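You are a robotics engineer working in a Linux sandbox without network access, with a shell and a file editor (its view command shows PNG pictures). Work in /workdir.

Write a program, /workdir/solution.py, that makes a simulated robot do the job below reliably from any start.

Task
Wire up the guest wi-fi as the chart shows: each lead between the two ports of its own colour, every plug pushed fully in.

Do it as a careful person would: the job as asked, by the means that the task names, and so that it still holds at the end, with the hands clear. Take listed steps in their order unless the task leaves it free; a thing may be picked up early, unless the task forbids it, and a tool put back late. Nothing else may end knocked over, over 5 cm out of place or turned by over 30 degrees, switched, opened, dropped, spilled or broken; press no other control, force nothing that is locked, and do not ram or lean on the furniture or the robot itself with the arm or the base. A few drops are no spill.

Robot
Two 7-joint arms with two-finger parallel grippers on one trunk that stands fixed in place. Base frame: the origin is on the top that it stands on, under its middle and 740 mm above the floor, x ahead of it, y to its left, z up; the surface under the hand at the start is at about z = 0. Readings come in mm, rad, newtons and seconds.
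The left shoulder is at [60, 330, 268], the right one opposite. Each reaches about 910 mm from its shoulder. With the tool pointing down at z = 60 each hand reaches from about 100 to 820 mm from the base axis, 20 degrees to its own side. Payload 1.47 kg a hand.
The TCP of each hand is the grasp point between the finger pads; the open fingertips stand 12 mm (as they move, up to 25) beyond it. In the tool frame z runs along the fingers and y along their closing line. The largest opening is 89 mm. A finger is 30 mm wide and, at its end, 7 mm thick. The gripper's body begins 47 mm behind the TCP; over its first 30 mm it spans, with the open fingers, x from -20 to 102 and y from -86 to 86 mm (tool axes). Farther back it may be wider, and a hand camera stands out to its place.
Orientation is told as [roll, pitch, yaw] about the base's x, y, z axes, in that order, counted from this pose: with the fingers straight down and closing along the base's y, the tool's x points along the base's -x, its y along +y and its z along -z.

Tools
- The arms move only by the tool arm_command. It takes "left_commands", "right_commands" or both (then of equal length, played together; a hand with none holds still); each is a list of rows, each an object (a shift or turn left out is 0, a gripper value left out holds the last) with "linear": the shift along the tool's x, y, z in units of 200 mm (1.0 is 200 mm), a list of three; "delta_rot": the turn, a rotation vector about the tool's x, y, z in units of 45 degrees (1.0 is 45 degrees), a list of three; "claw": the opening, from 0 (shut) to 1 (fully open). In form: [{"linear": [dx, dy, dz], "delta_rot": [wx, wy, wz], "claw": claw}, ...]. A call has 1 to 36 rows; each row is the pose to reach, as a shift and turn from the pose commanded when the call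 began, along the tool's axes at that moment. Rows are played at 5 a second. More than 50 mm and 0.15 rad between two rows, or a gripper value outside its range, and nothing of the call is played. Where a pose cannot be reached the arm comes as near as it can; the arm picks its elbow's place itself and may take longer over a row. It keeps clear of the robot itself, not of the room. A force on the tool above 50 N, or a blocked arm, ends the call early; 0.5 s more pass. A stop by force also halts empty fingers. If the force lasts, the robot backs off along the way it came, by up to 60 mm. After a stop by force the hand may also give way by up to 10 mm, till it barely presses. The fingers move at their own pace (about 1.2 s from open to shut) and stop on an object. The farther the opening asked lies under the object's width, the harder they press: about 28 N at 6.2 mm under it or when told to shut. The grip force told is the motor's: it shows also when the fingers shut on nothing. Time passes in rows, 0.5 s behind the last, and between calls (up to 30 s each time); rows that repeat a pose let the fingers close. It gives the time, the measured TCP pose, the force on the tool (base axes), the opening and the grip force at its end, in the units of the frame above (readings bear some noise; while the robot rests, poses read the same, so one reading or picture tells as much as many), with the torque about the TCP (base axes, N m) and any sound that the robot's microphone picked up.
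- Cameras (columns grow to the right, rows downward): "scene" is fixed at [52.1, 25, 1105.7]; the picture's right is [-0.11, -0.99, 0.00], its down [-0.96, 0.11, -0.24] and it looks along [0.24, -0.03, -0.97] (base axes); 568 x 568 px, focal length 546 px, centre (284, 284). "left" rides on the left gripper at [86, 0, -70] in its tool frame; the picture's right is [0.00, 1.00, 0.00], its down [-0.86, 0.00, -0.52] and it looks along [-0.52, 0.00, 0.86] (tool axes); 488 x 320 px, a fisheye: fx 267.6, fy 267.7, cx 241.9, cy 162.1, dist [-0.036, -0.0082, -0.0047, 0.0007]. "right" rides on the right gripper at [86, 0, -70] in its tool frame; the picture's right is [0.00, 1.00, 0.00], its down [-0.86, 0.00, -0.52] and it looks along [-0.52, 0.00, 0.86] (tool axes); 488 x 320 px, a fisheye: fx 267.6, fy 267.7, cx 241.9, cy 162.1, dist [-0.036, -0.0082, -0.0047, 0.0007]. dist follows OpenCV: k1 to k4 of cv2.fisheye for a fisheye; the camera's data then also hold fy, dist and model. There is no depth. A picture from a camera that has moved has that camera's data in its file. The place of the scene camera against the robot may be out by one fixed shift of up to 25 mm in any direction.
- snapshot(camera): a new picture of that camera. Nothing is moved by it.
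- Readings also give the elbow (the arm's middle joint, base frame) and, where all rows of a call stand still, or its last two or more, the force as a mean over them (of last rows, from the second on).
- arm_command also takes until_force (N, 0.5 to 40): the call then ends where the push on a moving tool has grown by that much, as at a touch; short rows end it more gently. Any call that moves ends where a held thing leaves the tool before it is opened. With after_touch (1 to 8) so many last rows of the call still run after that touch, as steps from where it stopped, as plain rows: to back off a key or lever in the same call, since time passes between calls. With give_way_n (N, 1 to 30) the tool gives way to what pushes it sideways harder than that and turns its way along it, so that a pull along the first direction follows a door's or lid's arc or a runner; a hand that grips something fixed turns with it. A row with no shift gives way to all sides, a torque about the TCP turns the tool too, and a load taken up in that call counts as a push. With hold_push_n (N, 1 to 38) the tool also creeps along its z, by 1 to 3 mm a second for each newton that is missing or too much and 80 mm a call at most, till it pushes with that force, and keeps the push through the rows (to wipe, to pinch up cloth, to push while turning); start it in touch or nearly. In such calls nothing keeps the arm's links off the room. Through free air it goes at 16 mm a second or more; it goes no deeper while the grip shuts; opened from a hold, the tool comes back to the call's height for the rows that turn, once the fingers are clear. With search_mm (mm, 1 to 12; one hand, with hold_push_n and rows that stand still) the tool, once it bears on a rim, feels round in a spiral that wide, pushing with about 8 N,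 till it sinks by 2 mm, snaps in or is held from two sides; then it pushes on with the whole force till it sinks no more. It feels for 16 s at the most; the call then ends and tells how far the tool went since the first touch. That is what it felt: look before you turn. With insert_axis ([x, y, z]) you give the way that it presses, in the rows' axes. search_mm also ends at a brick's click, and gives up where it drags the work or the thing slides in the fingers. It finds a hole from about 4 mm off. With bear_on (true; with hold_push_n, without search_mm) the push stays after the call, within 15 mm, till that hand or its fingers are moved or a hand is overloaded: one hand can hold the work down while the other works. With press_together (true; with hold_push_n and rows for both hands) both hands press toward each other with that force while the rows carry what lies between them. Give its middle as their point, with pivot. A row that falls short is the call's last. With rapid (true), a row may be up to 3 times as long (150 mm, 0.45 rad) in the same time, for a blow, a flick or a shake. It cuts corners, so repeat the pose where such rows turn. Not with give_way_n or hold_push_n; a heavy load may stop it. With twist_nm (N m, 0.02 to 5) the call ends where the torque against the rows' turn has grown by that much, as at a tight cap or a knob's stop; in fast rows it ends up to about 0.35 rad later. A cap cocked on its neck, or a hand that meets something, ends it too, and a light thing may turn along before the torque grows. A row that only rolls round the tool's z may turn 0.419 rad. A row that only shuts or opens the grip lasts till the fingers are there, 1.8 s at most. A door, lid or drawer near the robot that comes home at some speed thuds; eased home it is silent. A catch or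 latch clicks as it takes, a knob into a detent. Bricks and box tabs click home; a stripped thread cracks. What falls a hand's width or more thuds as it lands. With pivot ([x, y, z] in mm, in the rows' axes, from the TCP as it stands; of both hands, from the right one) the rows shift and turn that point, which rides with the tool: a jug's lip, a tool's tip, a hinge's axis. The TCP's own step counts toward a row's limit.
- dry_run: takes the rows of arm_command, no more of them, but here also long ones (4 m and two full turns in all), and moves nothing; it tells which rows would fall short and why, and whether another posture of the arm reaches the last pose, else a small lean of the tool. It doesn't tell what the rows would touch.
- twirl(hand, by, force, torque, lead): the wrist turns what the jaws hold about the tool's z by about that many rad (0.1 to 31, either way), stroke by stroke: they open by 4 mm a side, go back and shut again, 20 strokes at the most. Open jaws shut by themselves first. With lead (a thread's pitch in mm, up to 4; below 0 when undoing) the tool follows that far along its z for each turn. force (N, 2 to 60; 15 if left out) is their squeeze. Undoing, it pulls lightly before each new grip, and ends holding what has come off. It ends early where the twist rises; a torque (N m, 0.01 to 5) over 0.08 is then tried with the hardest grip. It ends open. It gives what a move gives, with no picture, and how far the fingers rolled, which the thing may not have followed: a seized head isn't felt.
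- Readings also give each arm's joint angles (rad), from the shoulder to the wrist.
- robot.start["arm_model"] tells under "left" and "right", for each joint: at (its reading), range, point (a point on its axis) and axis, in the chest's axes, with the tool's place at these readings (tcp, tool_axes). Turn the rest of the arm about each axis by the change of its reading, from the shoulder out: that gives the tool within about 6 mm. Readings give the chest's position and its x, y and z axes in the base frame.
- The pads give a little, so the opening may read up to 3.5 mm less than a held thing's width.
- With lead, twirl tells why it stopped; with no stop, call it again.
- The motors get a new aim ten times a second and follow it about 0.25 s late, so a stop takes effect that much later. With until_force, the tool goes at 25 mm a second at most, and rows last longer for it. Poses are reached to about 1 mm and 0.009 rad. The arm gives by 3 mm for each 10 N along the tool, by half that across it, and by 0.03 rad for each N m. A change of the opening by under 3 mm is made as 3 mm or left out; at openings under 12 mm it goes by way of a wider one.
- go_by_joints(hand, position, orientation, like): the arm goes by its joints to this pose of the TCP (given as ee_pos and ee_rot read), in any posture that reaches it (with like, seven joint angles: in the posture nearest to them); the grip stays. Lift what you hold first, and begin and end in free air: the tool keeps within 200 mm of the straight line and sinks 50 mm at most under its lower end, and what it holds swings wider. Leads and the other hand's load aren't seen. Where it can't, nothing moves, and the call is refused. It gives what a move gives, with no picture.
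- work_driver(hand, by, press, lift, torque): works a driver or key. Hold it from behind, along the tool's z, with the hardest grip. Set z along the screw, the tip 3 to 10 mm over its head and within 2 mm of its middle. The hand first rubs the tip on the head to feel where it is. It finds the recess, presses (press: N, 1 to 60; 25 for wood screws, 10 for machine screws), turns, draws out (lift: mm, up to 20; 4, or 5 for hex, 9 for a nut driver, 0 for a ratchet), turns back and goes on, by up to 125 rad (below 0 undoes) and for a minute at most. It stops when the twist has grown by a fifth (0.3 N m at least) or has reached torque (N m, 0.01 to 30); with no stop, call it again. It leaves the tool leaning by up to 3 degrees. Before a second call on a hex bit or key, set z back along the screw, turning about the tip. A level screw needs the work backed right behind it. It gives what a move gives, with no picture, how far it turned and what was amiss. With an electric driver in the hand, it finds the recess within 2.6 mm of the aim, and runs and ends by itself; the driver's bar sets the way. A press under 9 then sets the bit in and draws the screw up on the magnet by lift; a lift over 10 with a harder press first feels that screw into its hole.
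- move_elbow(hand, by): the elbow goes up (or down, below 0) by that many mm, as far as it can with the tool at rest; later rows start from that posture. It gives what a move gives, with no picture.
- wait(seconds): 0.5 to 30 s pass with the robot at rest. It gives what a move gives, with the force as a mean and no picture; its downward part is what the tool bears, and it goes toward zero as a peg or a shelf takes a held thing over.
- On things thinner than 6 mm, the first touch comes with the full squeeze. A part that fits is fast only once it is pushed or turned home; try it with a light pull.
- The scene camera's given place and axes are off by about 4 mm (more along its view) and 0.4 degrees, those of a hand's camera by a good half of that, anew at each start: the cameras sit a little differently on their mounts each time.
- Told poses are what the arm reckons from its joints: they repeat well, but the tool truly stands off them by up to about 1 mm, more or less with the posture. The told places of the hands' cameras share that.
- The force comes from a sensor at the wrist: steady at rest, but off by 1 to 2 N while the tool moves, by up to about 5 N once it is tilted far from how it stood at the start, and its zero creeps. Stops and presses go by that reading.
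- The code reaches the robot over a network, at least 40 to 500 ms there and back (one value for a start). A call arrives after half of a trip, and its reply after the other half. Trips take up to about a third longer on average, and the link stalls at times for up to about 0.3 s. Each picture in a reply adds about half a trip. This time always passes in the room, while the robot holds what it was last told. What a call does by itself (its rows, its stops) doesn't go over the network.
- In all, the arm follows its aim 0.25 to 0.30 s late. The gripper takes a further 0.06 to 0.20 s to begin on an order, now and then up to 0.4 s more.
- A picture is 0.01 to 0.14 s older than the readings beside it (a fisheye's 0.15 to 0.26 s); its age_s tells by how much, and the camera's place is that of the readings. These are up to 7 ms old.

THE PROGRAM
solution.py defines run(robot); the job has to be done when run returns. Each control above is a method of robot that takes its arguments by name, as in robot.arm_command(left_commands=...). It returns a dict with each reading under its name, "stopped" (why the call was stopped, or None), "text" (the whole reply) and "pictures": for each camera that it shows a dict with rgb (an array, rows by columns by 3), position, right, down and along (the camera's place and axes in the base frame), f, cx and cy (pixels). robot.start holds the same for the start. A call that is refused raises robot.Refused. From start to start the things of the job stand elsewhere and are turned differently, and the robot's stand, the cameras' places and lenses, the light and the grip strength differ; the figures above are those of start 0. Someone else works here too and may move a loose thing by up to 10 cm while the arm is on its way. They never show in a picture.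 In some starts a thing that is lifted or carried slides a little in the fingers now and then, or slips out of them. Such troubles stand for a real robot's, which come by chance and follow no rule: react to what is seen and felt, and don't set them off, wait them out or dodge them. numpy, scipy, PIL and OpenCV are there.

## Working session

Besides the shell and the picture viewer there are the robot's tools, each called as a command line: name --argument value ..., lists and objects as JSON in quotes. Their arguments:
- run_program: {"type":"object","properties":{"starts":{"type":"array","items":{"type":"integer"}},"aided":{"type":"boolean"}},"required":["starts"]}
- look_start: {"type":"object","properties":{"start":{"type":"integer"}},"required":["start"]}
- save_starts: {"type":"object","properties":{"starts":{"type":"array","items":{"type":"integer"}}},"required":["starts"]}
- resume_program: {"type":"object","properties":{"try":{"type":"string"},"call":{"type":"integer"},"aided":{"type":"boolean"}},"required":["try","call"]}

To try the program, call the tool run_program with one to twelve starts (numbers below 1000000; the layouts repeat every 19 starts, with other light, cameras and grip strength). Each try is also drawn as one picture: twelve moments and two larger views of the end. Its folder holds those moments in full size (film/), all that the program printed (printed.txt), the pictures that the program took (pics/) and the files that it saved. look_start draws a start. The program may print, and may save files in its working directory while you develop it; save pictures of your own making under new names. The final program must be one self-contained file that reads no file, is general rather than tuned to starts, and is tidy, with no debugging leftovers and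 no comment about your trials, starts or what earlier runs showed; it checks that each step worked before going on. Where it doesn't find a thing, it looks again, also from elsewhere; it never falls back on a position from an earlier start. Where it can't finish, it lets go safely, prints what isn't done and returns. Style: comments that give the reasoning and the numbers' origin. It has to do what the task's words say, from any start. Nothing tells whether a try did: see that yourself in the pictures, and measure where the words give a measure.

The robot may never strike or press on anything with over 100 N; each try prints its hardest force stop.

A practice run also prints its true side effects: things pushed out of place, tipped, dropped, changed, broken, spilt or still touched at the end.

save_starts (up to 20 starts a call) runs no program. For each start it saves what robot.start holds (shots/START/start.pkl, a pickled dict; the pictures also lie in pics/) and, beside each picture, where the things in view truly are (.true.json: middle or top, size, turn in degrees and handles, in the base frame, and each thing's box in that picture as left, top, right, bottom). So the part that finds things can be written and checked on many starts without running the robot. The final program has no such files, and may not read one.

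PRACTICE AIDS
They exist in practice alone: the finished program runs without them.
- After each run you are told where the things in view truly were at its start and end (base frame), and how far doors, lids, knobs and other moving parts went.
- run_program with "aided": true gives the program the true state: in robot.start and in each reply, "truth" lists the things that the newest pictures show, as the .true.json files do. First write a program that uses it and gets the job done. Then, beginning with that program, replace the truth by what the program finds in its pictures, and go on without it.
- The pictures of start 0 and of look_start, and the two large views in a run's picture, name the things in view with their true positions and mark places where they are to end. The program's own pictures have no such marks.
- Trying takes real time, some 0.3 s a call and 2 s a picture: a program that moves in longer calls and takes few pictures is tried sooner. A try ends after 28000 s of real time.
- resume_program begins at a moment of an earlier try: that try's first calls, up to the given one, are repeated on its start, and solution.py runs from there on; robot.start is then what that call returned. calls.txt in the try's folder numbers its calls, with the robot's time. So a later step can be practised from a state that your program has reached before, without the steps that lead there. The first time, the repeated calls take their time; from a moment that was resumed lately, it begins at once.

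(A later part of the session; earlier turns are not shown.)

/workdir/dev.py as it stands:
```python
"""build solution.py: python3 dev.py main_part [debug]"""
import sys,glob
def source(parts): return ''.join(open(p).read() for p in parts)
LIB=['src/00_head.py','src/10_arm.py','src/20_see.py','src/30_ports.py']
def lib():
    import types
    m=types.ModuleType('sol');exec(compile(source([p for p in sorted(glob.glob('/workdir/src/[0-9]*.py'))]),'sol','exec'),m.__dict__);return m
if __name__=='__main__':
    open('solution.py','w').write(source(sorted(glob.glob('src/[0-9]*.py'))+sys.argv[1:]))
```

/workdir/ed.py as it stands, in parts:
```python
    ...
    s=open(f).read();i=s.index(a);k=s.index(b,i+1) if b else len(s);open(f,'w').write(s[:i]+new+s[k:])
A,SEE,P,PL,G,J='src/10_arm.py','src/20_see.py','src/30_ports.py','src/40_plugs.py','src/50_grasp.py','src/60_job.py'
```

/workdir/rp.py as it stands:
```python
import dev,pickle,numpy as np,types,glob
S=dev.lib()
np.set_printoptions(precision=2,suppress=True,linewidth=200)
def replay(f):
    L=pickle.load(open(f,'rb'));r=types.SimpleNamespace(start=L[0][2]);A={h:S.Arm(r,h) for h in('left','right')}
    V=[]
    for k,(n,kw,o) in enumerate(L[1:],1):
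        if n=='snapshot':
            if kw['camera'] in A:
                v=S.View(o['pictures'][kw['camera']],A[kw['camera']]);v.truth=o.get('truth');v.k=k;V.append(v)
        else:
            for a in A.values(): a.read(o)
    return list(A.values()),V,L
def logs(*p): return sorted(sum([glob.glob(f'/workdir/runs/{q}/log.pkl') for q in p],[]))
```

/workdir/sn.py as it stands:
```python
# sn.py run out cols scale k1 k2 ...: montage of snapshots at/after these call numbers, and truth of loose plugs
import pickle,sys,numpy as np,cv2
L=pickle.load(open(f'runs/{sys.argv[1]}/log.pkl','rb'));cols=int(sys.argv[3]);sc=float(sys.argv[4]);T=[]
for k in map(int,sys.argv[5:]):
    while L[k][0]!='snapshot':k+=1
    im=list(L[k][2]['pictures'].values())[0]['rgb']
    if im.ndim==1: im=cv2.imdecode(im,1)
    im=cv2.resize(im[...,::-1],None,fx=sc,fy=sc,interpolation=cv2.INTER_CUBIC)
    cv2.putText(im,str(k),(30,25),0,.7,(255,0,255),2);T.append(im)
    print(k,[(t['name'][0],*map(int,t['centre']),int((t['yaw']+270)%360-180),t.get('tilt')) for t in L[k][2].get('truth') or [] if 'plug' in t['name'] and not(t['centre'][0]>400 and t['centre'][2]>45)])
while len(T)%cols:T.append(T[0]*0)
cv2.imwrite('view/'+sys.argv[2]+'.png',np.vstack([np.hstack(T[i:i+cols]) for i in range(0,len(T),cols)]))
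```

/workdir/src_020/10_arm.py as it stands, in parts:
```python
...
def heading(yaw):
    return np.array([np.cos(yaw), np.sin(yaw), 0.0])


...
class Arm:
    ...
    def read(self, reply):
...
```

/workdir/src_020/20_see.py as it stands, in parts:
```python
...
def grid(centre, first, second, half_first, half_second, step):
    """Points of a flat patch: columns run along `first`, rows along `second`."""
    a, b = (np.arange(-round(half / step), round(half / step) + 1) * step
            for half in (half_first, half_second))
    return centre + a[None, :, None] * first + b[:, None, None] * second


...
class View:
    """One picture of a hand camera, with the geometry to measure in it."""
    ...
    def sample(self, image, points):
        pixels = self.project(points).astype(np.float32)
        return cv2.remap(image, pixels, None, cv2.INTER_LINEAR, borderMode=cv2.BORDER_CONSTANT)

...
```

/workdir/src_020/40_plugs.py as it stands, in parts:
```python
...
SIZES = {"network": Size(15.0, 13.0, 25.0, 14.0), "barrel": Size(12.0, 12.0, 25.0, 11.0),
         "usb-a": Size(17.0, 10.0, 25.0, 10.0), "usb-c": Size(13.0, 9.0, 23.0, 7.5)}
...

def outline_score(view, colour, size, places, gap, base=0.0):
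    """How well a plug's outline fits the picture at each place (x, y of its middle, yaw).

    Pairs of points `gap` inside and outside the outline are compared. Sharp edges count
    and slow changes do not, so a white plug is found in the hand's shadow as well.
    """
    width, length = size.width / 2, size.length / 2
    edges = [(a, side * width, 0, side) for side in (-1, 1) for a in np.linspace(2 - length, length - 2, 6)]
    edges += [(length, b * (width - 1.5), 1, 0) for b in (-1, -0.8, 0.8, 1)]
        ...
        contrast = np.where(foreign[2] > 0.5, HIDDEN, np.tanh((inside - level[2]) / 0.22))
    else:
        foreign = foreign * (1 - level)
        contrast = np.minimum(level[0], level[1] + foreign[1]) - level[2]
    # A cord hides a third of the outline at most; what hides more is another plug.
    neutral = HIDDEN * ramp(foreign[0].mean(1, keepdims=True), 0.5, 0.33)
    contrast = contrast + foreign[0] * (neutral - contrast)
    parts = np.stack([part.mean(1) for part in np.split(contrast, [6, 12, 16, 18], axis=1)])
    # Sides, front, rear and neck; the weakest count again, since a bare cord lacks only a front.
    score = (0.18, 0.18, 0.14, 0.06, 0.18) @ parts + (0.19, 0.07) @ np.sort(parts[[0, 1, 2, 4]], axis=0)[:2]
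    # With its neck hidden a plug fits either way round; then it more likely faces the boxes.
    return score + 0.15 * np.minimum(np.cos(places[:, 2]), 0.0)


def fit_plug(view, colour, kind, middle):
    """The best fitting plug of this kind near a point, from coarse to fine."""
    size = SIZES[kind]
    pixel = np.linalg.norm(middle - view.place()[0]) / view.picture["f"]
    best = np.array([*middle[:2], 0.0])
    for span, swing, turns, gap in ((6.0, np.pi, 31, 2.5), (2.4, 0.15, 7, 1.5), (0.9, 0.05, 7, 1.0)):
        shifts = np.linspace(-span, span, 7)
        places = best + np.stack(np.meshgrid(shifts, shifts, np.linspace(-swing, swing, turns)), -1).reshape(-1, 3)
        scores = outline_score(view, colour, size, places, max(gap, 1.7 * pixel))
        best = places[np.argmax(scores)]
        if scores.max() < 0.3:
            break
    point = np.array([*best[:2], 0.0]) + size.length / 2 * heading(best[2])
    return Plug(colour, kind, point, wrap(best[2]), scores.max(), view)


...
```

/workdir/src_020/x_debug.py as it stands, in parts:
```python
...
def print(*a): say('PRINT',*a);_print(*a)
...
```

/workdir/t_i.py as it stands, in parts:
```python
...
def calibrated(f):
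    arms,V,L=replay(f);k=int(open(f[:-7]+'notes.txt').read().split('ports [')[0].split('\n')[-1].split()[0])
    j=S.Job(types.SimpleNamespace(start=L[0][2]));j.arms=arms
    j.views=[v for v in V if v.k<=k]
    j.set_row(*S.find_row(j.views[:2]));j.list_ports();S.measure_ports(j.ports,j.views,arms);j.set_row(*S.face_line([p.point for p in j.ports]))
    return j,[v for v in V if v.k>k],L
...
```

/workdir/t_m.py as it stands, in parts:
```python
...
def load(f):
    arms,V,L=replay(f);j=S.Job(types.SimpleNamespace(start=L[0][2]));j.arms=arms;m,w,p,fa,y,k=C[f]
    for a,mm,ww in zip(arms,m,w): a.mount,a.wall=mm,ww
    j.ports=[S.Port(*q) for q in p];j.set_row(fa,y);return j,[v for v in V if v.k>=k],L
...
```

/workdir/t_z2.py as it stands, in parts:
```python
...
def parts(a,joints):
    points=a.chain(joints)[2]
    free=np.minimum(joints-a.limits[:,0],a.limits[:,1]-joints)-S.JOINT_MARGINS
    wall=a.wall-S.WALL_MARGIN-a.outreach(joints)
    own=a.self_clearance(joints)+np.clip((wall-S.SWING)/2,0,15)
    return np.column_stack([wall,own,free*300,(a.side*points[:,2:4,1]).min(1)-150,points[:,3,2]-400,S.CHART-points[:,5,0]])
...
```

```bash
cd /workdir; cat > t_w.py <<'E'
# truth of plugged-in plugs over time: print changes
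import pickle,sys,numpy as np
L=pickle.load(open(f'runs/{sys.argv[1]}/log.pkl','rb'));last={}
for k,(n,kw,o) in enumerate(L):
    if n!='snapshot': continue
    for t in o.get('truth') or []:
        if 'plug' in t['name'] and t['centre'][0]>395 and t['centre'][2]>40:
            key=(t['name'][0],round(t['centre'][1]/20));v=(*t['centre'],t['yaw'],t.get('tilt'))
            if last.get(key)!=v and (len(sys.argv)<3 or key[0] in sys.argv[2]): print(k,key[0],v)
            last[key]=v
E
python3 t_w.py 021_start57018 wr; cat t_m.py | head -60
```

```text
184 r (406.0, -45.0, 49.0, -90.0, 94)
207 w (406.0, -375.0, 49.0, -90.0, 93)
227 w (406.0, -195.0, 50.0, -91.0, 91)
227 w (406.0, -375.0, 49.0, -91.0, 92)
239 r (406.0, -45.0, 49.0, -90.0, 93)
239 w (403.0, -193.0, 45.0, -99.0, 109)
239 w (406.0, -374.0, 50.0, -94.0, 90)
259 r (406.0, -45.0, 49.0, -90.0, 92)
259 r (407.0, -295.0, 50.0, -90.0, 91)
259 w (402.0, -196.0, 43.0, -87.0, 116)
259 w (406.0, -374.0, 50.0, -94.0, 91)
404 r (406.0, -45.0, 49.0, -90.0, 93)
404 r (407.0, -295.0, 50.0, -91.0, 91)
440 r (406.0, -295.0, 50.0, -90.0, 92)
440 w (403.0, -195.0, 48.0, -90.0, 97)
from t_i import *
import os,cv2
if not os.path.exists('cal.pkl'):
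    C={}
    for f in logs('010_*'):
        if os.path.exists(f[:-7]+'notes.txt'):
            j,V,L=calibrated(f);C[f]=([a.mount for a in j.arms],[a.wall for a in j.arms],[(p.colour,p.kind,p.point) for p in j.ports],j.face,j.yaw,V[0].k)
    pickle.dump(C,open('cal.pkl','wb'))
C=pickle.load(open('cal.pkl','rb'))
def load(f):
    arms,V,L=replay(f);j=S.Job(types.SimpleNamespace(start=L[0][2]));j.arms=arms;m,w,p,fa,y,k=C[f]
    for a,mm,ww in zip(arms,m,w): a.mount,a.wall=mm,ww
    j.ports=[S.Port(*q) for q in p];j.set_row(fa,y);return j,[v for v in V if v.k>=k],L
def fill(j,v,L):
    T={}
    for n,k,o in L[:v.k+1]:
        for t in o.get('truth') or []:
            if t['name'].endswith('plug'):
                for p in j.ports:
                    if t['name'].startswith(p.colour) and np.linalg.norm(t['centre']-p.point)<12: T[p]=1
    for p in j.ports: p.filled=p in T
if __name__=='__main__':
  miss=[];false=[];N=0
  for f in C:
    j,V,L=load(f)
    for v in V[:55]:
        fill(j,v,L)
        kinds={c:{p.kind for p in j.ports if p.colour==c and not p.filled} for c in S.COLOURS};kinds={c:k for c,k in kinds.items() if k}
        found=[q for q in S.find_plugs(v,j.on_table,kinds) if not j.is_plugged(q)];good=[]
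        crop=lambda P:cv2.getRectSubPix(v.picture['rgb'],(80,80),tuple(map(float,v.project(P.middle+5*S.UP))))
        for t in v.truth:
            if not t['name'].endswith('plug') or (t['centre'][0]>400 and t['centre'][2]>45): continue
            kind=KD.get(round(t['size'][0]))
            yaw=np.radians(t['yaw']+90);p=np.array([*t['centre'][:2],0])+S.heading(yaw)*OFF[kind]
            P=S.Plug(t['name'].split()[0],kind,p,yaw,1,v)
            hit=[q for q in found if q.colour==P.colour and np.linalg.norm(q.middle-P.middle)<8 and abs(S.wrap(q.yaw-yaw))<.3];good+=hit
            if not P.shown_in(v): continue
            sc=max([q.score for q in hit]+[0]);N+=1
            if sc<.62: miss.append((f.split('/')[-2][9:],v.k,P.colour[0],float(sc),crop(P)))
        false+=[(f.split('/')[-2][9:],v.k,'F'+q.colour[0],float(q.score),crop(q)) for q in found if q not in good and q.score>.55]
  print(N,len(miss),len(false),sum(m[3]==0 for m in miss))
  M=miss[::max(1,len(miss)//27+1)]+sorted(false,key=lambda m:-m[3])[:18];T=[]
  for s,k,c,sc,im in M:
    im=cv2.resize(im[...,::-1],None,fx=1.8,fy=1.8,interpolation=cv2.INTER_CUBIC);cv2.putText(im,'%s/%d %s %.2f'%(s,k,c,sc),(2,12),0,.45,(255,0,255),1);T.append(im)
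  while len(T)%9:T.append(T[0]*0)
  cv2.imwrite('/workdir/view/a.png',np.vstack([np.hstack(T[i:i+9]) for i in range(0,len(T),9)]))
```

```bash
cd /workdir; awk '($1>=210 && $1<=259) || ($1>=404 && $1<=421)' runs/021_start57018/notes.txt | cut -c1-170; python3 sn.py 021_start57018 a 3 1.2 227 230 239 242 259 404; cat t_i.py | head -40; cat t_s.py | head -50
```

```text
210 452 choose 0.3s right white usb-c [ 365. -328.] yaw -18 sc 0.99 (21.0, 1.3, 0.0, 0.0, False) open 26.0 gc 0.0 cost -0.2 plan 0.0 IN -195 fresh
211 454   ERR right usb-c False along 1.5 side -0.2 yaw -0.3 z 5.0 tilt 90 [13.0, 9.0, 30.0]
213 459   picked w 13.1 dz -0.3
215 471    press 12.0 [-5.4  0.5 -0.1] F [-7.2 -0.9  3.8] rot [-2.  5.  3.] w 12.8
216 473    press 18.0 [-4.6  0.2  0.1] F [-11.    0.7   2. ] rot [-2. 12.  6.] w 12.8
217 474    press 24.0 [-3.6  0.   0.1] F [-13.4   1.5  -1.4] rot [-5.  9.  2.] w 12.8
218 476     # ['heard: snap']
218 476    press 14.0 [0.5 0.2 0.1] F [-14.8   1.4  -4.3] rot [-2.  5. -4.] w 12.8
219 477    press 22.0 [ 0.5  0.2 -0. ] F [-11.7   0.5  -3.8] rot [-1.  2. -4.] w 12.8
220 478    press 30.0 [0.6 0.2 0.1] F [-19.7  -0.3  -0.8] rot [-7.  5.  1.] w 12.8
221 480    press 1.0 [0.7 0.2 0.2] F [-28.8  -0.4   0.3] rot [-5. 12.  3.] w 12.8
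222 481    press 1.0 [-0.4 -0.2 -0.8] F [-4.8 -2.4 -2. ] rot [ 14. -26.  -3.] w 12.8
223 482    relaxed  [-0.1  0.1 -0.6] F [-2.  -2.7 -0.2] rot [  2. -16.  -6.] w 12.8
227 489 choose 0.3s right red barrel [ 343. -267.] yaw -23 sc 0.96 (21.0, 1.3, 0.0, 0.0, False) open 25.0 gc 0.0 cost 3.1 plan 6.2 IN -295 
230 492 choose 0.4s right red barrel [ 344. -268.] yaw -24 sc 0.88 (21.0, 1.3, 0.0, 0.0, False) open 25.0 gc 0.0 cost 4.1 plan 0.0 MOVE[ 301. -170.] fresh
231 495   ERR right barrel False along 1.6 side -0.5 yaw -1.0 z 6.0 tilt 90 [12.0, 12.0, 36.0]
233 500   picked w 12.0 dz 0.7
235 511     # ["stopped in row 2 (right hand): the force on the tool changed by as much as was asked; the commanded pose now lies on the row's line, as far along as the t
239 518 choose 0.4s right red barrel [ 327. -205.] yaw -18 sc 0.93 (21.0, 1.3, 0.0, 0.0, False) open 25.0 gc 1.5 cost 4.7 plan 5.8 IN -295 
242 522 choose 0.3s right red barrel [ 327. -205.] yaw -18 sc 0.88 (21.0, 1.3, 0.0, 0.0, False) open 25.0 gc 1.5 cost 3.3 plan 5.5 IN -295 fresh
243 524   ERR right barrel False along 1.2 side -0.7 yaw -0.3 z 6.0 tilt 90 [12.0, 12.0, 36.0]
245 530   picked w 12.0 dz 2.8
247 541    press 12.0 [-7.1  0.   0.1] F [-1.6 -0.3 -2.9] rot [ 3.  8. -4.] w 12.0
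248 542     # ['heard: pop']
248 542    press 18.0 [-4.1 -0.4 -0.2] F [-6.2 -1.7 -3.4] rot [ 3. 11.  3.] w 12.0
249 544    press 24.0 [-1.8  0.1 -0. ] F [-9.6 -0.2 -5.3] rot [-5. 12.  5.] w 12.0
250 545     # ['heard: snap']
250 545    press 14.0 [ 1.4  0.2 -0.2] F [-12.7  -0.8  -6. ] rot [-5.  3. -4.] w 12.0
251 547    press 22.0 [ 1.5 -0.1 -0.2] F [-14.2  -0.6  -2.8] rot [ 4.  5. -1.] w 12.0
252 548    press 30.0 [ 1.5 -0.2 -0.2] F [-21.3   0.9   1.5] rot [5. 5. 3.] w 12.0
253 550    press 1.0 [ 1.6  0.  -0.1] F [-29.9   0.    0.4] rot [-5. 10.  1.] w 12.0
254 551    press 1.0 [ 0.5 -0.2 -1.2] F [-6.8 -0.9 -2.6] rot [ -2. -30.   1.] w 12.0
255 552    relaxed  [ 0.6 -0.2 -1. ] F [ 1.2  0.3 -1.3] rot [  7. -23.  -8.] w 12.0
259 558 choose 0.4s right blue network [284. -49.] yaw -17 sc 0.91 (21.0, 1.3, 0.0, 0.0, False) open 28.0 gc 0.0 cost 2.5 plan 1.4 IN -135 
404 819   seat white usb-c port at y = -195 0.32 -0.5 True
404 819   AGAIN white usb-c port at y = -195 0.0
409 830   picked w 13.1 dz -0.0
409 830    press 14.0 [-0.2  0.2  0.1] F [-0.7 -0.4 -0.2] rot [ 7. -2. -4.] w 13.1
410 832    press 22.0 [0.5 0.5 0.5] F [-10.4  -1.1   1.3] rot [-7. 14. -3.] w 13.1
411 833    press 30.0 [0.7 0.2 0.6] F [-15.2   1.5  -4. ] rot [ 2. 16.  5.] w 13.1
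412 835    press 1.0 [ 3.  -0.3  0.9] F [-23.9  -0.2  -0.4] rot [-2. 12.  5.] w 12.8
413 836    press 1.0 [2.4 0.  0.4] F [-9.1 -2.7  1.6] rot [ -2. -21.  -4.] w 12.8
414 838    relaxed  [ 2.4 -0.2  0.5] F [ 0.7 -0.3  0. ] rot [  7. -19.  -6.] w 12.8
414 838    press 14.0 [ 2.4 -0.2  0.5] F [ 0.7 -0.3  0. ] rot [  7. -19.  -6.] w 12.8
415 840    press 22.0 [ 2.9 -0.1  1.2] F [-4.8  0.7 -3. ] rot [-5. 14. -1.] w 12.8
416 841    press 30.0 [ 3.1 -0.3  1.3] F [-16.7   0.9  -0.2] rot [-0. 19.  4.] w 12.8
417 843    press 1.0 [6.7 0.  3.8] F [-20.9   0.3  -1.7] rot [-3.  2.  3.] w 12.8
418 844    press 1.0 [6.1 0.1 3.3] F [-6.2 -2.9  1. ] rot [ -2. -23.  -2.] w 12.8
419 845    relaxed  [6.4 0.  3.6] F [-3.1 -1.7  1.7] rot [ 4. -9. -2.] w 12.8
421 851   seat red barrel port at y = -295 0.85 -1.5 True
421 851   AGAIN red barrel port at y = -295 0.0
227 [('b', 279, -48, 7, -20, 90), ('r', 336, -264, 6, -23, 90)]
230 [('b', 279, -48, 7, -20, 90), ('r', 336, -264, 6, -23, 90)]
239 [('b', 279, -48, 7, -20, 90), ('r', 319, -202, 6, -18, 90), ('w', 403, -193, 45, -9, 109)]
242 [('b', 279, -48, 7, -20, 90), ('r', 319, -202, 6, -18, 90), ('w', 403, -193, 45, -9, 109)]
259 [('b', 279, -48, 7, -20, 90), ('w', 402, -196, 43, 3, 116)]
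404 [('w', 402, -196, 43, 3, 116)]
from rp import *
import re,sys
OFF={'network':5.5,'barrel':7,'usb-a':7,'usb-c':7.5};KD={15:'network',12:'barrel',17:'usb-a',13:'usb-c'}
def calibrated(f):
    arms,V,L=replay(f);k=int(open(f[:-7]+'notes.txt').read().split('ports [')[0].split('\n')[-1].split()[0])
    j=S.Job(types.SimpleNamespace(start=L[0][2]));j.arms=arms
    j.views=[v for v in V if v.k<=k]
    j.set_row(*S.find_row(j.views[:2]));j.list_ports();S.measure_ports(j.ports,j.views,arms);j.set_row(*S.face_line([p.point for p in j.ports]))
    return j,[v for v in V if v.k>k],L
if __name__=='__main__':
  D=[calibrated(f) for f in logs(*sys.argv[1:])]
  for ch in (0,1,2,3):
    S.CHAMFER=ch;R={True:[],False:[]}
    for j,V,L in D:
        for v in V:
            if v.tool[0][2]>110: continue
            for t in v.truth:
                if t['name'].endswith('plug') and t['centre'][2]<10 and np.linalg.norm(t['centre'][:2]-v.tool[0][:2])<30:
                    kind=KD[round(t['size'][0])];yaw=np.radians(t['yaw']+90);p=np.array([*t['centre'][:2],0])+S.heading(yaw)*OFF[kind]
                    e=S.fit_plug(v,t['name'].split()[0],kind,p-12*S.heading(yaw));d=e.point-p
                    R[bool(v.tool[1][0,0]*np.cos(yaw)+v.tool[1][1,0]*np.sin(yaw)>0)].append((d@S.heading(yaw),d@S.heading(yaw+np.pi/2),e.score))
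    print(ch,[(k,len(r),np.mean(r,0),np.std(r,0)) for k,r in R.items()])
  S.CHAMFER=2
  for j,V,L in D:
    for port in j.ports:
        out=[]
        for v in V:
            size=S.SIZES[port.kind]
            if not v.sees_table(port.point-np.array([[0.],[45]])*j.ahead).all(): continue
            inn=any(t['name']==port.colour+' plug' and np.linalg.norm(t['centre']-port.point)<12 for t in v.truth)
            gaps=np.arange(-4,size.tip,.5);P=np.array([[*(port.point-(g+size.length/2)*j.ahead+s*j.across)[:2],j.yaw] for g in gaps for s in(-1.5,-.75,0,.75,1.5)])
            px=np.linalg.norm(port.point-v.place()[0])/v.picture['f']
            sc=S.outline_score(v,port.colour,size,P,max(1,1.7*px),port.point[2]-size.height/2)
            out.append((inn,bool(v.tool[1][0,0]>0),sc.max(),gaps[sc.argmax()//5]))
        print(port.colour[0],port.kind[-1],'empty max %.2f'%max([o[2] for o in out if not o[0]]+[0]),' '.join('%s%.2f/%.1f'%('F' if o[1] else '',o[2],o[3]) for o in out if o[0])[:150])
from t_i import *
j,V,L=calibrated('runs/010_start17/log.pkl')
for a in j.arms:
    a.aim=a.pose;q=a.joints[None];print(a.name,a.pose[0],a.pose[1][0,0],q,'slack',a.slack(q),a.wall-a.outreach(q),a.self_clearance(q),a.wall)
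a=j.arms[1]
for x,y in ((340,270),(360,200),(360,340),(390,270),(400,400),(330,450)):
    for yaw in (0,np.pi):
        g=S.pose((x,-max(y,365),190.),yaw);o=a.postures(g);print(x,y,yaw,a.follow(a.joints[None],a.aim,[g])[1],len(o),a.plan([g]) is not None)
print()
for z in (190,260,330):
  for x,y in ((340,365),(400,300),(360,222)):
    g=S.pose((x,-y,z),0);o=a.postures(g);st=a.joints[None]
    Q=[st+s*(o-st) for s in np.linspace(.1,.9,9)];P=np.array([a.chain(q)[0] for q in Q])
    print(z,x,y,a.plan([g]) is not None,len(o),'minz %.0f maxx %.0f wall %.0f'%(P[...,2].min(0).max(),P[...,0].max(0).min(),np.array([a.wall-a.outreach(q) for q in Q]).min(0).max()))
Q=np.array([o['right_joint angles'] for n,k,o in L if n!='snapshot']);print(Q[::12])
```

View /workdir/view/a.png

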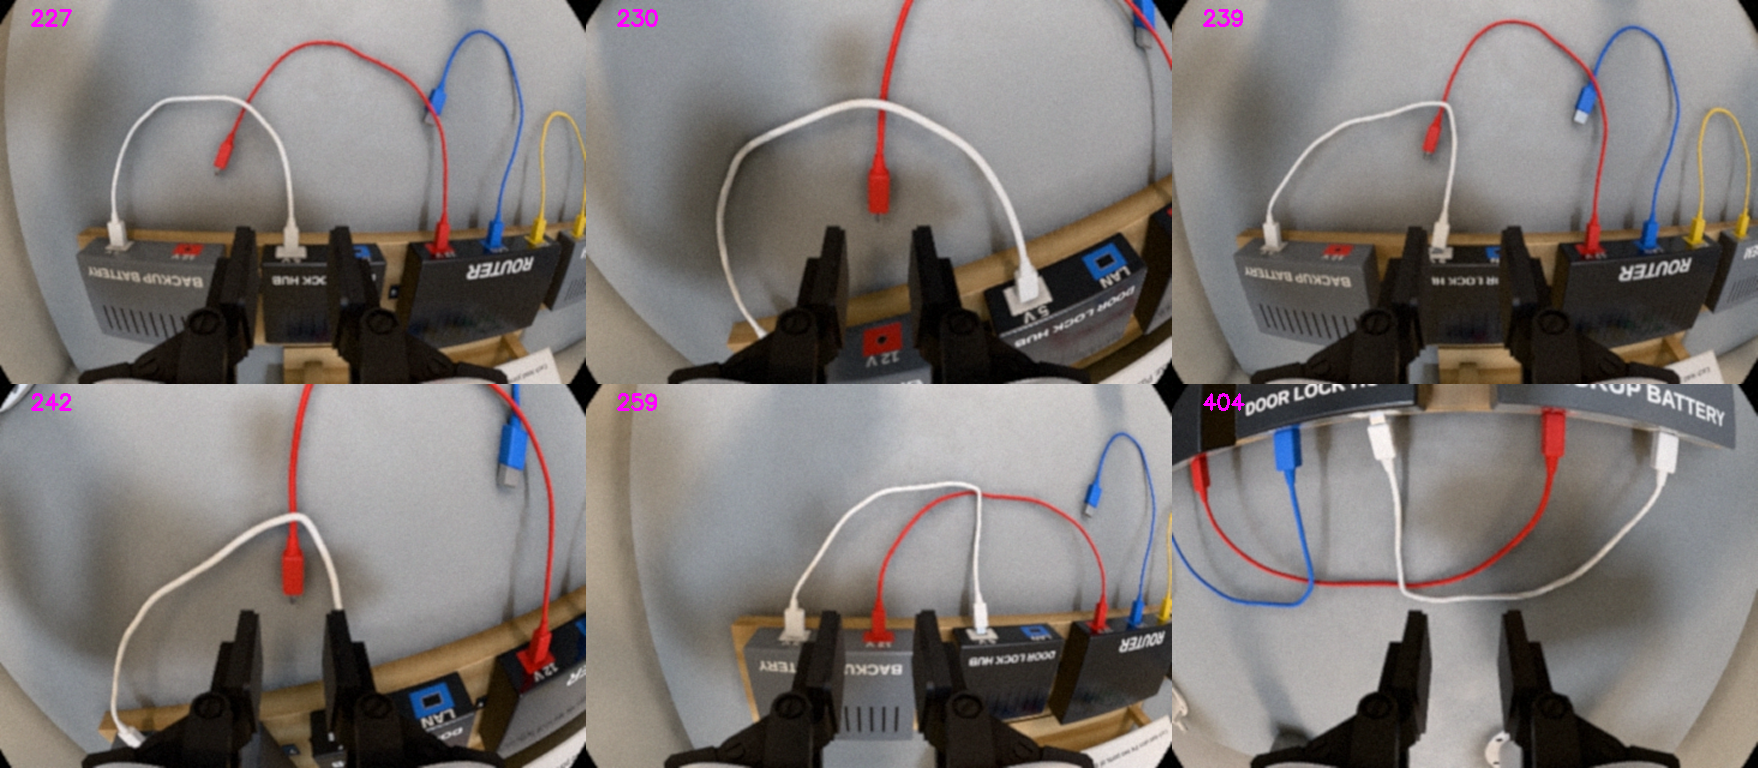

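```bash
cd /workdir; cat rp.py; python3 - <<'E'
import pickle,glob,collections
for f in sorted(glob.glob('runs/01[3-7]_*/log.pkl')+glob.glob('runs/021_*/log.pkl')):
    L=pickle.load(open(f,'rb'))
    h=collections.Counter((n if n=='snapshot' else 'm',o['heard']) for n,k,o in L if o.get('heard'))
    print(f.split('/')[1],dict(h))
E
```

```text
import dev,pickle,numpy as np,types,glob
S=dev.lib()
np.set_printoptions(precision=2,suppress=True,linewidth=200)
def replay(f):
    L=pickle.load(open(f,'rb'));r=types.SimpleNamespace(start=L[0][2]);A={h:S.Arm(r,h) for h in('left','right')}
    V=[]
    for k,(n,kw,o) in enumerate(L[1:],1):
        if n=='snapshot':
            if kw['camera'] in A:
                v=S.View(o['pictures'][kw['camera']],A[kw['camera']]);v.truth=o.get('truth');v.k=k;V.append(v)
        else:
            for a in A.values(): a.read(o)
    return list(A.values()),V,L
def logs(*p): return sorted(sum([glob.glob(f'/workdir/runs/{q}/log.pkl') for q in p],[]))
013_start10 {('m', 'snap'): 10}
013_start15 {('m', 'snap'): 10}
013_start16 {('m', 'snap'): 10}
013_start17 {('m', 'snap'): 10}
013_start3 {('m', 'snap'): 10}
013_start6 {('m', 'snap'): 10}
014_start1901 {('m', 'snap'): 10}
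014_start208 {('m', 'snap'): 10}
014_start3804 {('m', 'snap'): 10}
014_start5708 {('m', 'snap'): 10}
014_start7612 {('m', 'snap'): 10}
014_start9513 {('m', 'snap'): 10}
015_start1140 {('m', 'snap'): 10, ('m', 'thud'): 2}
015_start2282 {('m', 'snap'): 10, ('m', 'thud'): 2}
015_start3425 {('m', 'snap'): 10}
015_start4567 {('m', 'snap'): 10, ('m', 'thud'): 1}
015_start5709 {('m', 'snap'): 10, ('m', 'thud'): 3}
015_start6851 {('m', 'snap'): 10}
016_start20010 {('m', 'snap'): 10}
016_start20015 {('m', 'snap'): 10}
016_start20023 {('m', 'snap'): 10}
016_start20024 {('m', 'snap'): 10}
017_start30401 {('m', 'snap'): 10, ('m', 'thud'): 1}
017_start30403 {('m', 'snap'): 10}
017_start30408 {('m', 'snap'): 10}
017_start30413 {('m', 'snap'): 10, ('m', 'thud'): 2}
017_start30416 {('m', 'snap'): 10, ('m', 'thud'): 3}
017_start30417 {('m', 'snap'): 10, ('m', 'thud'): 1}
021_start57018 {('m', 'snap'): 10, ('m', 'pop'): 1}
```

```bash
cd /workdir; cat > t_g0.py <<'E'
# gather inspection views with calibrated mounts and the truth of each plug
from t_i import *
from multiprocessing import Pool
def one(f):
    j,V,L=calibrated(f);notes=open(f[:-7]+'notes.txt').read().split('\n')
    ks={int(l.split()[0]) for l in notes if '  seat ' in l};out=[]
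    for v in V:
        if v.k not in ks: continue
        for port in j.ports:
            T=[t for t in v.truth or [] if t['name']==port.colour+' plug' and np.linalg.norm(t['centre']-port.point)<16]
            told=any(l.startswith('%d '%v.k) and 'seat %s'%port.colour in l and abs(float(l.split('y = ')[1].split()[0])-port.point[1])<5 for l in notes)
            out.append(dict(run=f.split('/')[-2],k=v.k,picture=v.picture,mount=v.arm.mount.copy(),tool=v.tool,opening=v.opening,port=(port.colour,port.kind,port.point),yaw=j.yaw,truth=T[0] if T else None,told=told))
    return out
if __name__=='__main__':
    with Pool(4) as p: R=sum(p.map(one,logs('01[3-7]_*','021_*')),[])
    pickle.dump(R,open('seat.pkl','wb'));print(len(R),sum(r['told'] for r in R))
E
nproc; time python3 t_g0.py
```

```text
2
1650 286
real	1m21.401s
user	2m37.336s
sys	0m3.448s
```

```bash
cd /workdir; cat > t_g1.py <<'E'
from rp import *
import cv2
R=pickle.load(open('seat.pkl','rb'));VV={}
def view(r):
    key=r['run'],r['k']
    if key not in VV: VV[key]=S.View(r['picture'],types.SimpleNamespace(pose=r['tool'],width=r['opening'],mount=r['mount']))
    return VV[key]
def top(r,step=.35):
    v=view(r);c,kind,p=r['port'];size=S.SIZES[kind]
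    G=S.grid(p-20*S.heading(r['yaw'])+(size.height/2-2)*S.UP,-S.heading(r['yaw']+np.pi/2),-S.heading(r['yaw']),16,32,step)
    im=v.sample(r['picture']['rgb'],G)[...,::-1].copy()
    f=lambda a,b:(int((16+b)/step),int((12+a)/step))
    for a in (0,size.length):
        for s in(-1,1): cv2.line(im,f(a,s*(size.width/2+2)),f(a,s*(size.width/2+6)),(255,0,255),1)
    t=r['truth']
    cv2.putText(im,'%d %d'%(t['centre'][0],t.get('tilt')) if t else '-',(2,175),0,.45,(0,0,0),1);return im
if __name__=='__main__':
    Q=[r for r in R if r['told'] and r['run'] in('013_start10','015_start1140','017_start30403','021_start57018','014_start208')]+[r for r in R if r['run'].startswith('021') and r['port'][1]=='usb-c' and r['k']>=404]
    T=[top(r) for r in Q]
    while len(T)%20:T.append(T[0]*0)
    cv2.imwrite('view/a.png',np.vstack([np.hstack(T[i:i+20]) for i in range(0,len(T),20)]))
E
python3 t_g1.py
```

```text
(no output)
```

View /workdir/view/a.png

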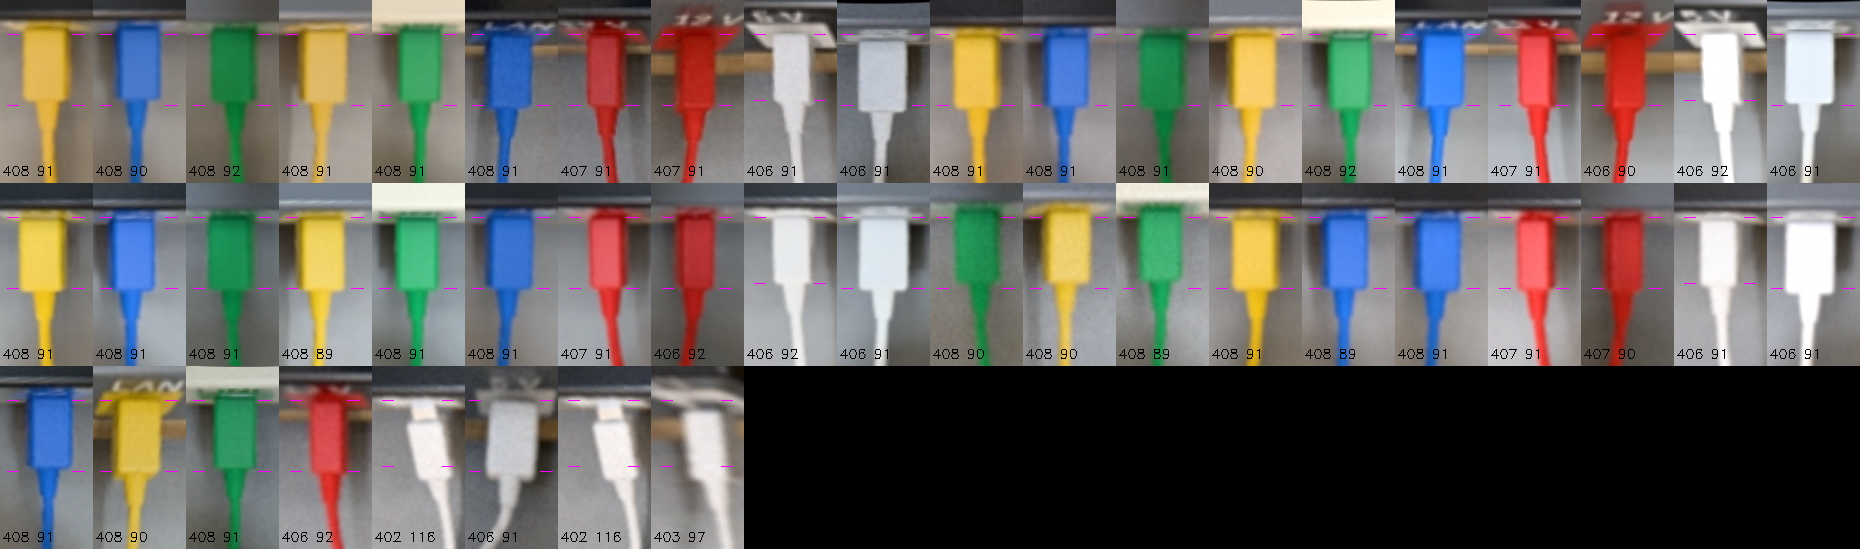

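```bash
cd /workdir; cat > t_g2.py <<'E'
from t_g1 import *
import sys
def seat(v,colour,kind,point,yaw):
    size=S.SIZES[kind]
    gap,swing,shift=(a.ravel() for a in np.meshgrid(np.arange(-4,9.1,.5),np.linspace(-.35,.35,15),np.linspace(-2.25,2.25,7)))
    ax=np.stack([np.cos(yaw+swing),np.sin(yaw+swing)],1)
    mid=point[:2]+shift[:,None]*S.heading(yaw+np.pi/2)[:2]-(gap+size.length/2)[:,None]*ax
    sc=S.outline_score(v,colour,size,np.column_stack([mid,yaw+swing]),GAP,point[2]-size.height/2)
    k=sc.argmax();return sc[k],gap[k],np.degrees(swing[k]),shift[k]
src=open('src/40_plugs.py').read()
a=src.index('def outline_score');b=src.index('def fit_plug')
f=src[a:b].replace("    # Sides, front, rear","    if base: parts[2]=parts[3]\n    # Sides, front, rear")
exec(f,S.__dict__)
for GAP in (1.0,1.4):
  O=[]
  for r in R:
    if r['told']: O.append((r,seat(view(r),*r['port'],r['yaw'])))
  for kind in S.SIZES:
    for flip in (False,True):
        X=np.array([o for r,o in O if r['port'][1]==kind and (r['tool'][1][0,0]>0)==flip and r['truth'] and r['truth']['centre'][0]>=406])
        if len(X): print(GAP,kind,flip,len(X),'mean',X.mean(0),'min',X.min(0),'max',X.max(0))
  for r,o in O:
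    if not r['truth'] or r['truth']['centre'][0]<406: print(r['run'],r['port'][1],r['truth'] and r['truth']['centre'],np.array(o))
E
python3 t_g2.py
```

```text
1.0 network False 33 mean [ 0.91  0.76 -0.   -0.07] min [ 0.83  0.   -2.86 -1.5 ] max [0.97 2.   2.86 1.5 ]
1.0 network True 114 mean [ 0.93  0.29 -0.2   0.26] min [ 0.8  -3.   -2.86 -2.25] max [0.99 3.   2.86 2.25]
1.0 barrel False 14 mean [ 0.73  0.96  0.41 -0.27] min [ 0.7   0.   -2.86 -1.5 ] max [0.76 2.5  2.86 0.75]
1.0 barrel True 33 mean [ 0.85  0.79 -0.26  0.3 ] min [ 0.75 -1.   -5.73 -2.25] max [0.94 3.   2.86 2.25]
1.0 usb-a False 2 mean [ 0.97  1.75 -5.73 -1.12] min [ 0.97  1.5  -8.59 -2.25] max [ 0.98  2.   -2.86  0.  ]
1.0 usb-a True 23 mean [ 0.98  0.52 -0.75  0.39] min [ 0.95 -2.   -2.86 -1.5 ] max [0.99 2.   0.   1.5 ]
1.0 usb-c False 5 mean [0.94 0.9  0.57 0.  ] min [0.89 0.   0.   0.  ] max [0.98 2.5  2.86 0.  ]
1.0 usb-c True 19 mean [0.95 0.58 0.9  0.47] min [ 0.9  -0.5  -2.86 -1.5 ] max [0.99 2.5  2.86 1.5 ]
015_start4567 barrel [405.0, -345.0, 50.0] [ 0.89 -0.5   0.    0.75]
015_start6851 barrel [405.0, 55.0, 49.0] [0.78 2.   0.   0.  ]
016_start20010 network None [ 0.98  0.    2.86 -0.75]
016_start20010 network None [ 0.87  0.   -2.86 -1.5 ]
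016_start20010 network None [ 0.95 -0.5   0.   -0.75]
016_start20010 network None [0.89 0.5  0.   0.  ]
016_start20010 network None [0.93 0.5  0.   0.  ]
016_start20010 network None [0.9 0.5 0.  0. ]
016_start20010 barrel None [0.73 0.   2.86 0.75]
016_start20010 barrel None [ 0.82  2.   -2.86  0.75]
016_start20010 usb-c None [0.98 1.   0.   0.75]
016_start20010 usb-a None [0.97 1.   0.   1.5 ]
016_start20015 network None [0.97 1.   2.86 0.75]
016_start20015 barrel None [0.75 0.5  0.   0.  ]
016_start20015 network None [ 0.93  0.    0.   -0.75]
016_start20015 network None [0.92 1.   2.86 0.  ]
016_start20015 network None [ 0.98 -0.5  -2.86 -1.5 ]
016_start20015 network None [ 0.95 -0.5   0.   -0.75]
016_start20015 network None [0.96 0.5  0.   0.  ]
016_start20015 usb-c None [0.99 0.   0.   0.  ]
016_start20015 barrel None [0.93 0.5  2.86 0.75]
016_start20015 usb-a None [0.97 0.   0.   0.  ]
016_start20023 network None [0.94 1.   0.   0.  ]
016_start20023 network None [0.98 1.5  0.   0.  ]
016_start20023 network None [0.92 1.   0.   0.  ]
016_start20023 network None [0.91 1.   0.   0.  ]
016_start20023 network None [ 0.86  1.    0.   -0.75]
016_start20023 network None [ 0.92  0.   -2.86 -0.75]
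016_start20023 barrel None [0.74 0.   2.86 1.5 ]
016_start20023 barrel None [0.67 1.   0.   0.  ]
016_start20023 usb-c None [0.94 0.5  2.86 0.75]
016_start20023 usb-a None [0.99 0.   0.   0.75]
016_start20024 network None [ 0.95  1.    0.   -0.75]
016_start20024 network None [0.96 1.   0.   0.  ]
016_start20024 network None [0.98 0.5  0.   0.75]
016_start20024 network None [0.91 0.5  0.   0.75]
016_start20024 network None [ 0.99 -0.5   0.    0.75]
016_start20024 network None [ 0.96 -0.5   0.    0.75]
016_start20024 barrel None [ 0.88 -0.5   2.86  0.75]
016_start20024 barrel None [ 0.78  1.   -2.86  0.75]
016_start20024 usb-c None [ 0.97 -0.5   0.    0.75]
016_start20024 usb-a None [ 0.99 -0.5   0.    0.75]
021_start57018 usb-c [402.0, -196.0, 43.0] [ 0.85  5.   11.46 -0.75]
1.4 network False 33 mean [0.96 0.82 0.52 0.09] min [ 0.9   0.   -2.86 -1.5 ] max [1.   2.   2.86 1.5 ]
1.4 network True 114 mean [ 0.98  0.25 -0.25  0.27] min [ 0.87 -3.   -5.73 -2.25] max [1.   3.   2.86 2.25]
1.4 barrel False 14 mean [ 0.79  1.25  0.   -0.27] min [ 0.74  0.5  -2.86 -1.5 ] max [0.83 2.5  2.86 0.75]
1.4 barrel True 33 mean [ 0.93  1.02 -0.69  0.25] min [ 0.83 -1.   -5.73 -2.25] max [0.99 3.5  2.86 2.25]
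1.4 usb-a False 2 mean [ 0.99  1.5  -5.73 -1.12] min [ 0.98  1.   -8.59 -2.25] max [ 0.99  2.   -2.86  0.  ]
1.4 usb-a True 23 mean [ 0.98  0.57 -1.25  0.23] min [ 0.95 -2.   -2.86 -1.5 ] max [1.  2.  0.  1.5]
1.4 usb-c False 5 mean [0.95 0.8  0.57 0.  ] min [ 0.91 -0.5   0.    0.  ] max [0.99 3.   2.86 0.  ]
1.4 usb-c True 19 mean [0.96 0.55 1.06 0.63] min [ 0.91 -0.5  -2.86 -0.75] max [0.99 2.5  2.86 2.25]
015_start4567 barrel [405.0, -345.0, 50.0] [ 0.98 -0.5   0.    0.75]
015_start6851 barrel [405.0, 55.0, 49.0] [0.86 2.   0.   0.  ]
016_start20010 network None [ 1.    0.    2.86 -0.75]
016_start20010 network None [ 0.93  0.    0.   -0.75]
016_start20010 network None [ 1.   -0.5   0.   -0.75]
016_start20010 network None [0.95 0.5  0.   0.  ]
016_start20010 network None [0.97 1.   0.   0.  ]
016_start20010 network None [ 0.92  1.   -2.86 -0.75]
016_start20010 barrel None [0.76 0.5  2.86 0.75]
016_start20010 barrel None [ 0.89  2.5  -2.86  0.75]
016_start20010 usb-c None [0.98 1.   2.86 2.25]
016_start20010 usb-a None [0.98 1.   0.   1.5 ]
016_start20015 network None [0.99 1.   2.86 0.75]
016_start20015 barrel None [0.83 0.5  2.86 0.75]
016_start20015 network None [ 1.    0.    0.   -0.75]
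016_start20015 network None [0.99 0.5  2.86 0.  ]
016_start20015 network None [ 1.    0.   -2.86 -1.5 ]
016_start20015 network None [ 0.99 -0.5   2.86  0.  ]
016_start20015 network None [1. 0. 0. 0.]
016_start20015 usb-c None [0.99 0.5  0.   0.  ]
016_start20015 barrel None [0.98 0.5  2.86 0.75]
016_start20015 usb-a None [ 0.97  0.5  -2.86 -0.75]
016_start20023 network None [0.99 1.   0.   0.  ]
016_start20023 network None [0.99 1.5  0.   0.  ]
016_start20023 network None [0.93 1.   0.   0.  ]
016_start20023 network None [0.93 1.   0.   0.  ]
016_start20023 network None [ 0.91  2.5  -2.86 -1.5 ]
016_start20023 network None [ 0.97  0.5  -2.86 -0.75]
016_start20023 barrel None [0.8  0.5  2.86 1.5 ]
016_start20023 barrel None [ 0.74  1.    0.   -0.75]
016_start20023 usb-c None [0.96 1.   2.86 0.75]
016_start20023 usb-a None [0.99 0.   0.   0.75]
016_start20024 network None [ 1.    0.5   0.   -0.75]
016_start20024 network None [ 1.    1.   -2.86 -0.75]
016_start20024 network None [1.   0.5  2.86 1.5 ]
016_start20024 network None [0.98 0.5  2.86 1.5 ]
016_start20024 network None [ 1.   -0.5   0.    0.75]
016_start20024 network None [ 0.99 -0.5  -2.86  0.  ]
016_start20024 barrel None [ 0.98 -0.5   2.86  0.75]
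016_start20024 barrel None [ 0.92  1.   -2.86  0.75]
016_start20024 usb-c None [ 0.98 -0.5   0.    0.75]
016_start20024 usb-a None [ 0.99 -0.5   0.    0.75]
021_start57018 usb-c [402.0, -196.0, 43.0] [ 0.89  5.   11.46 -0.75]
```

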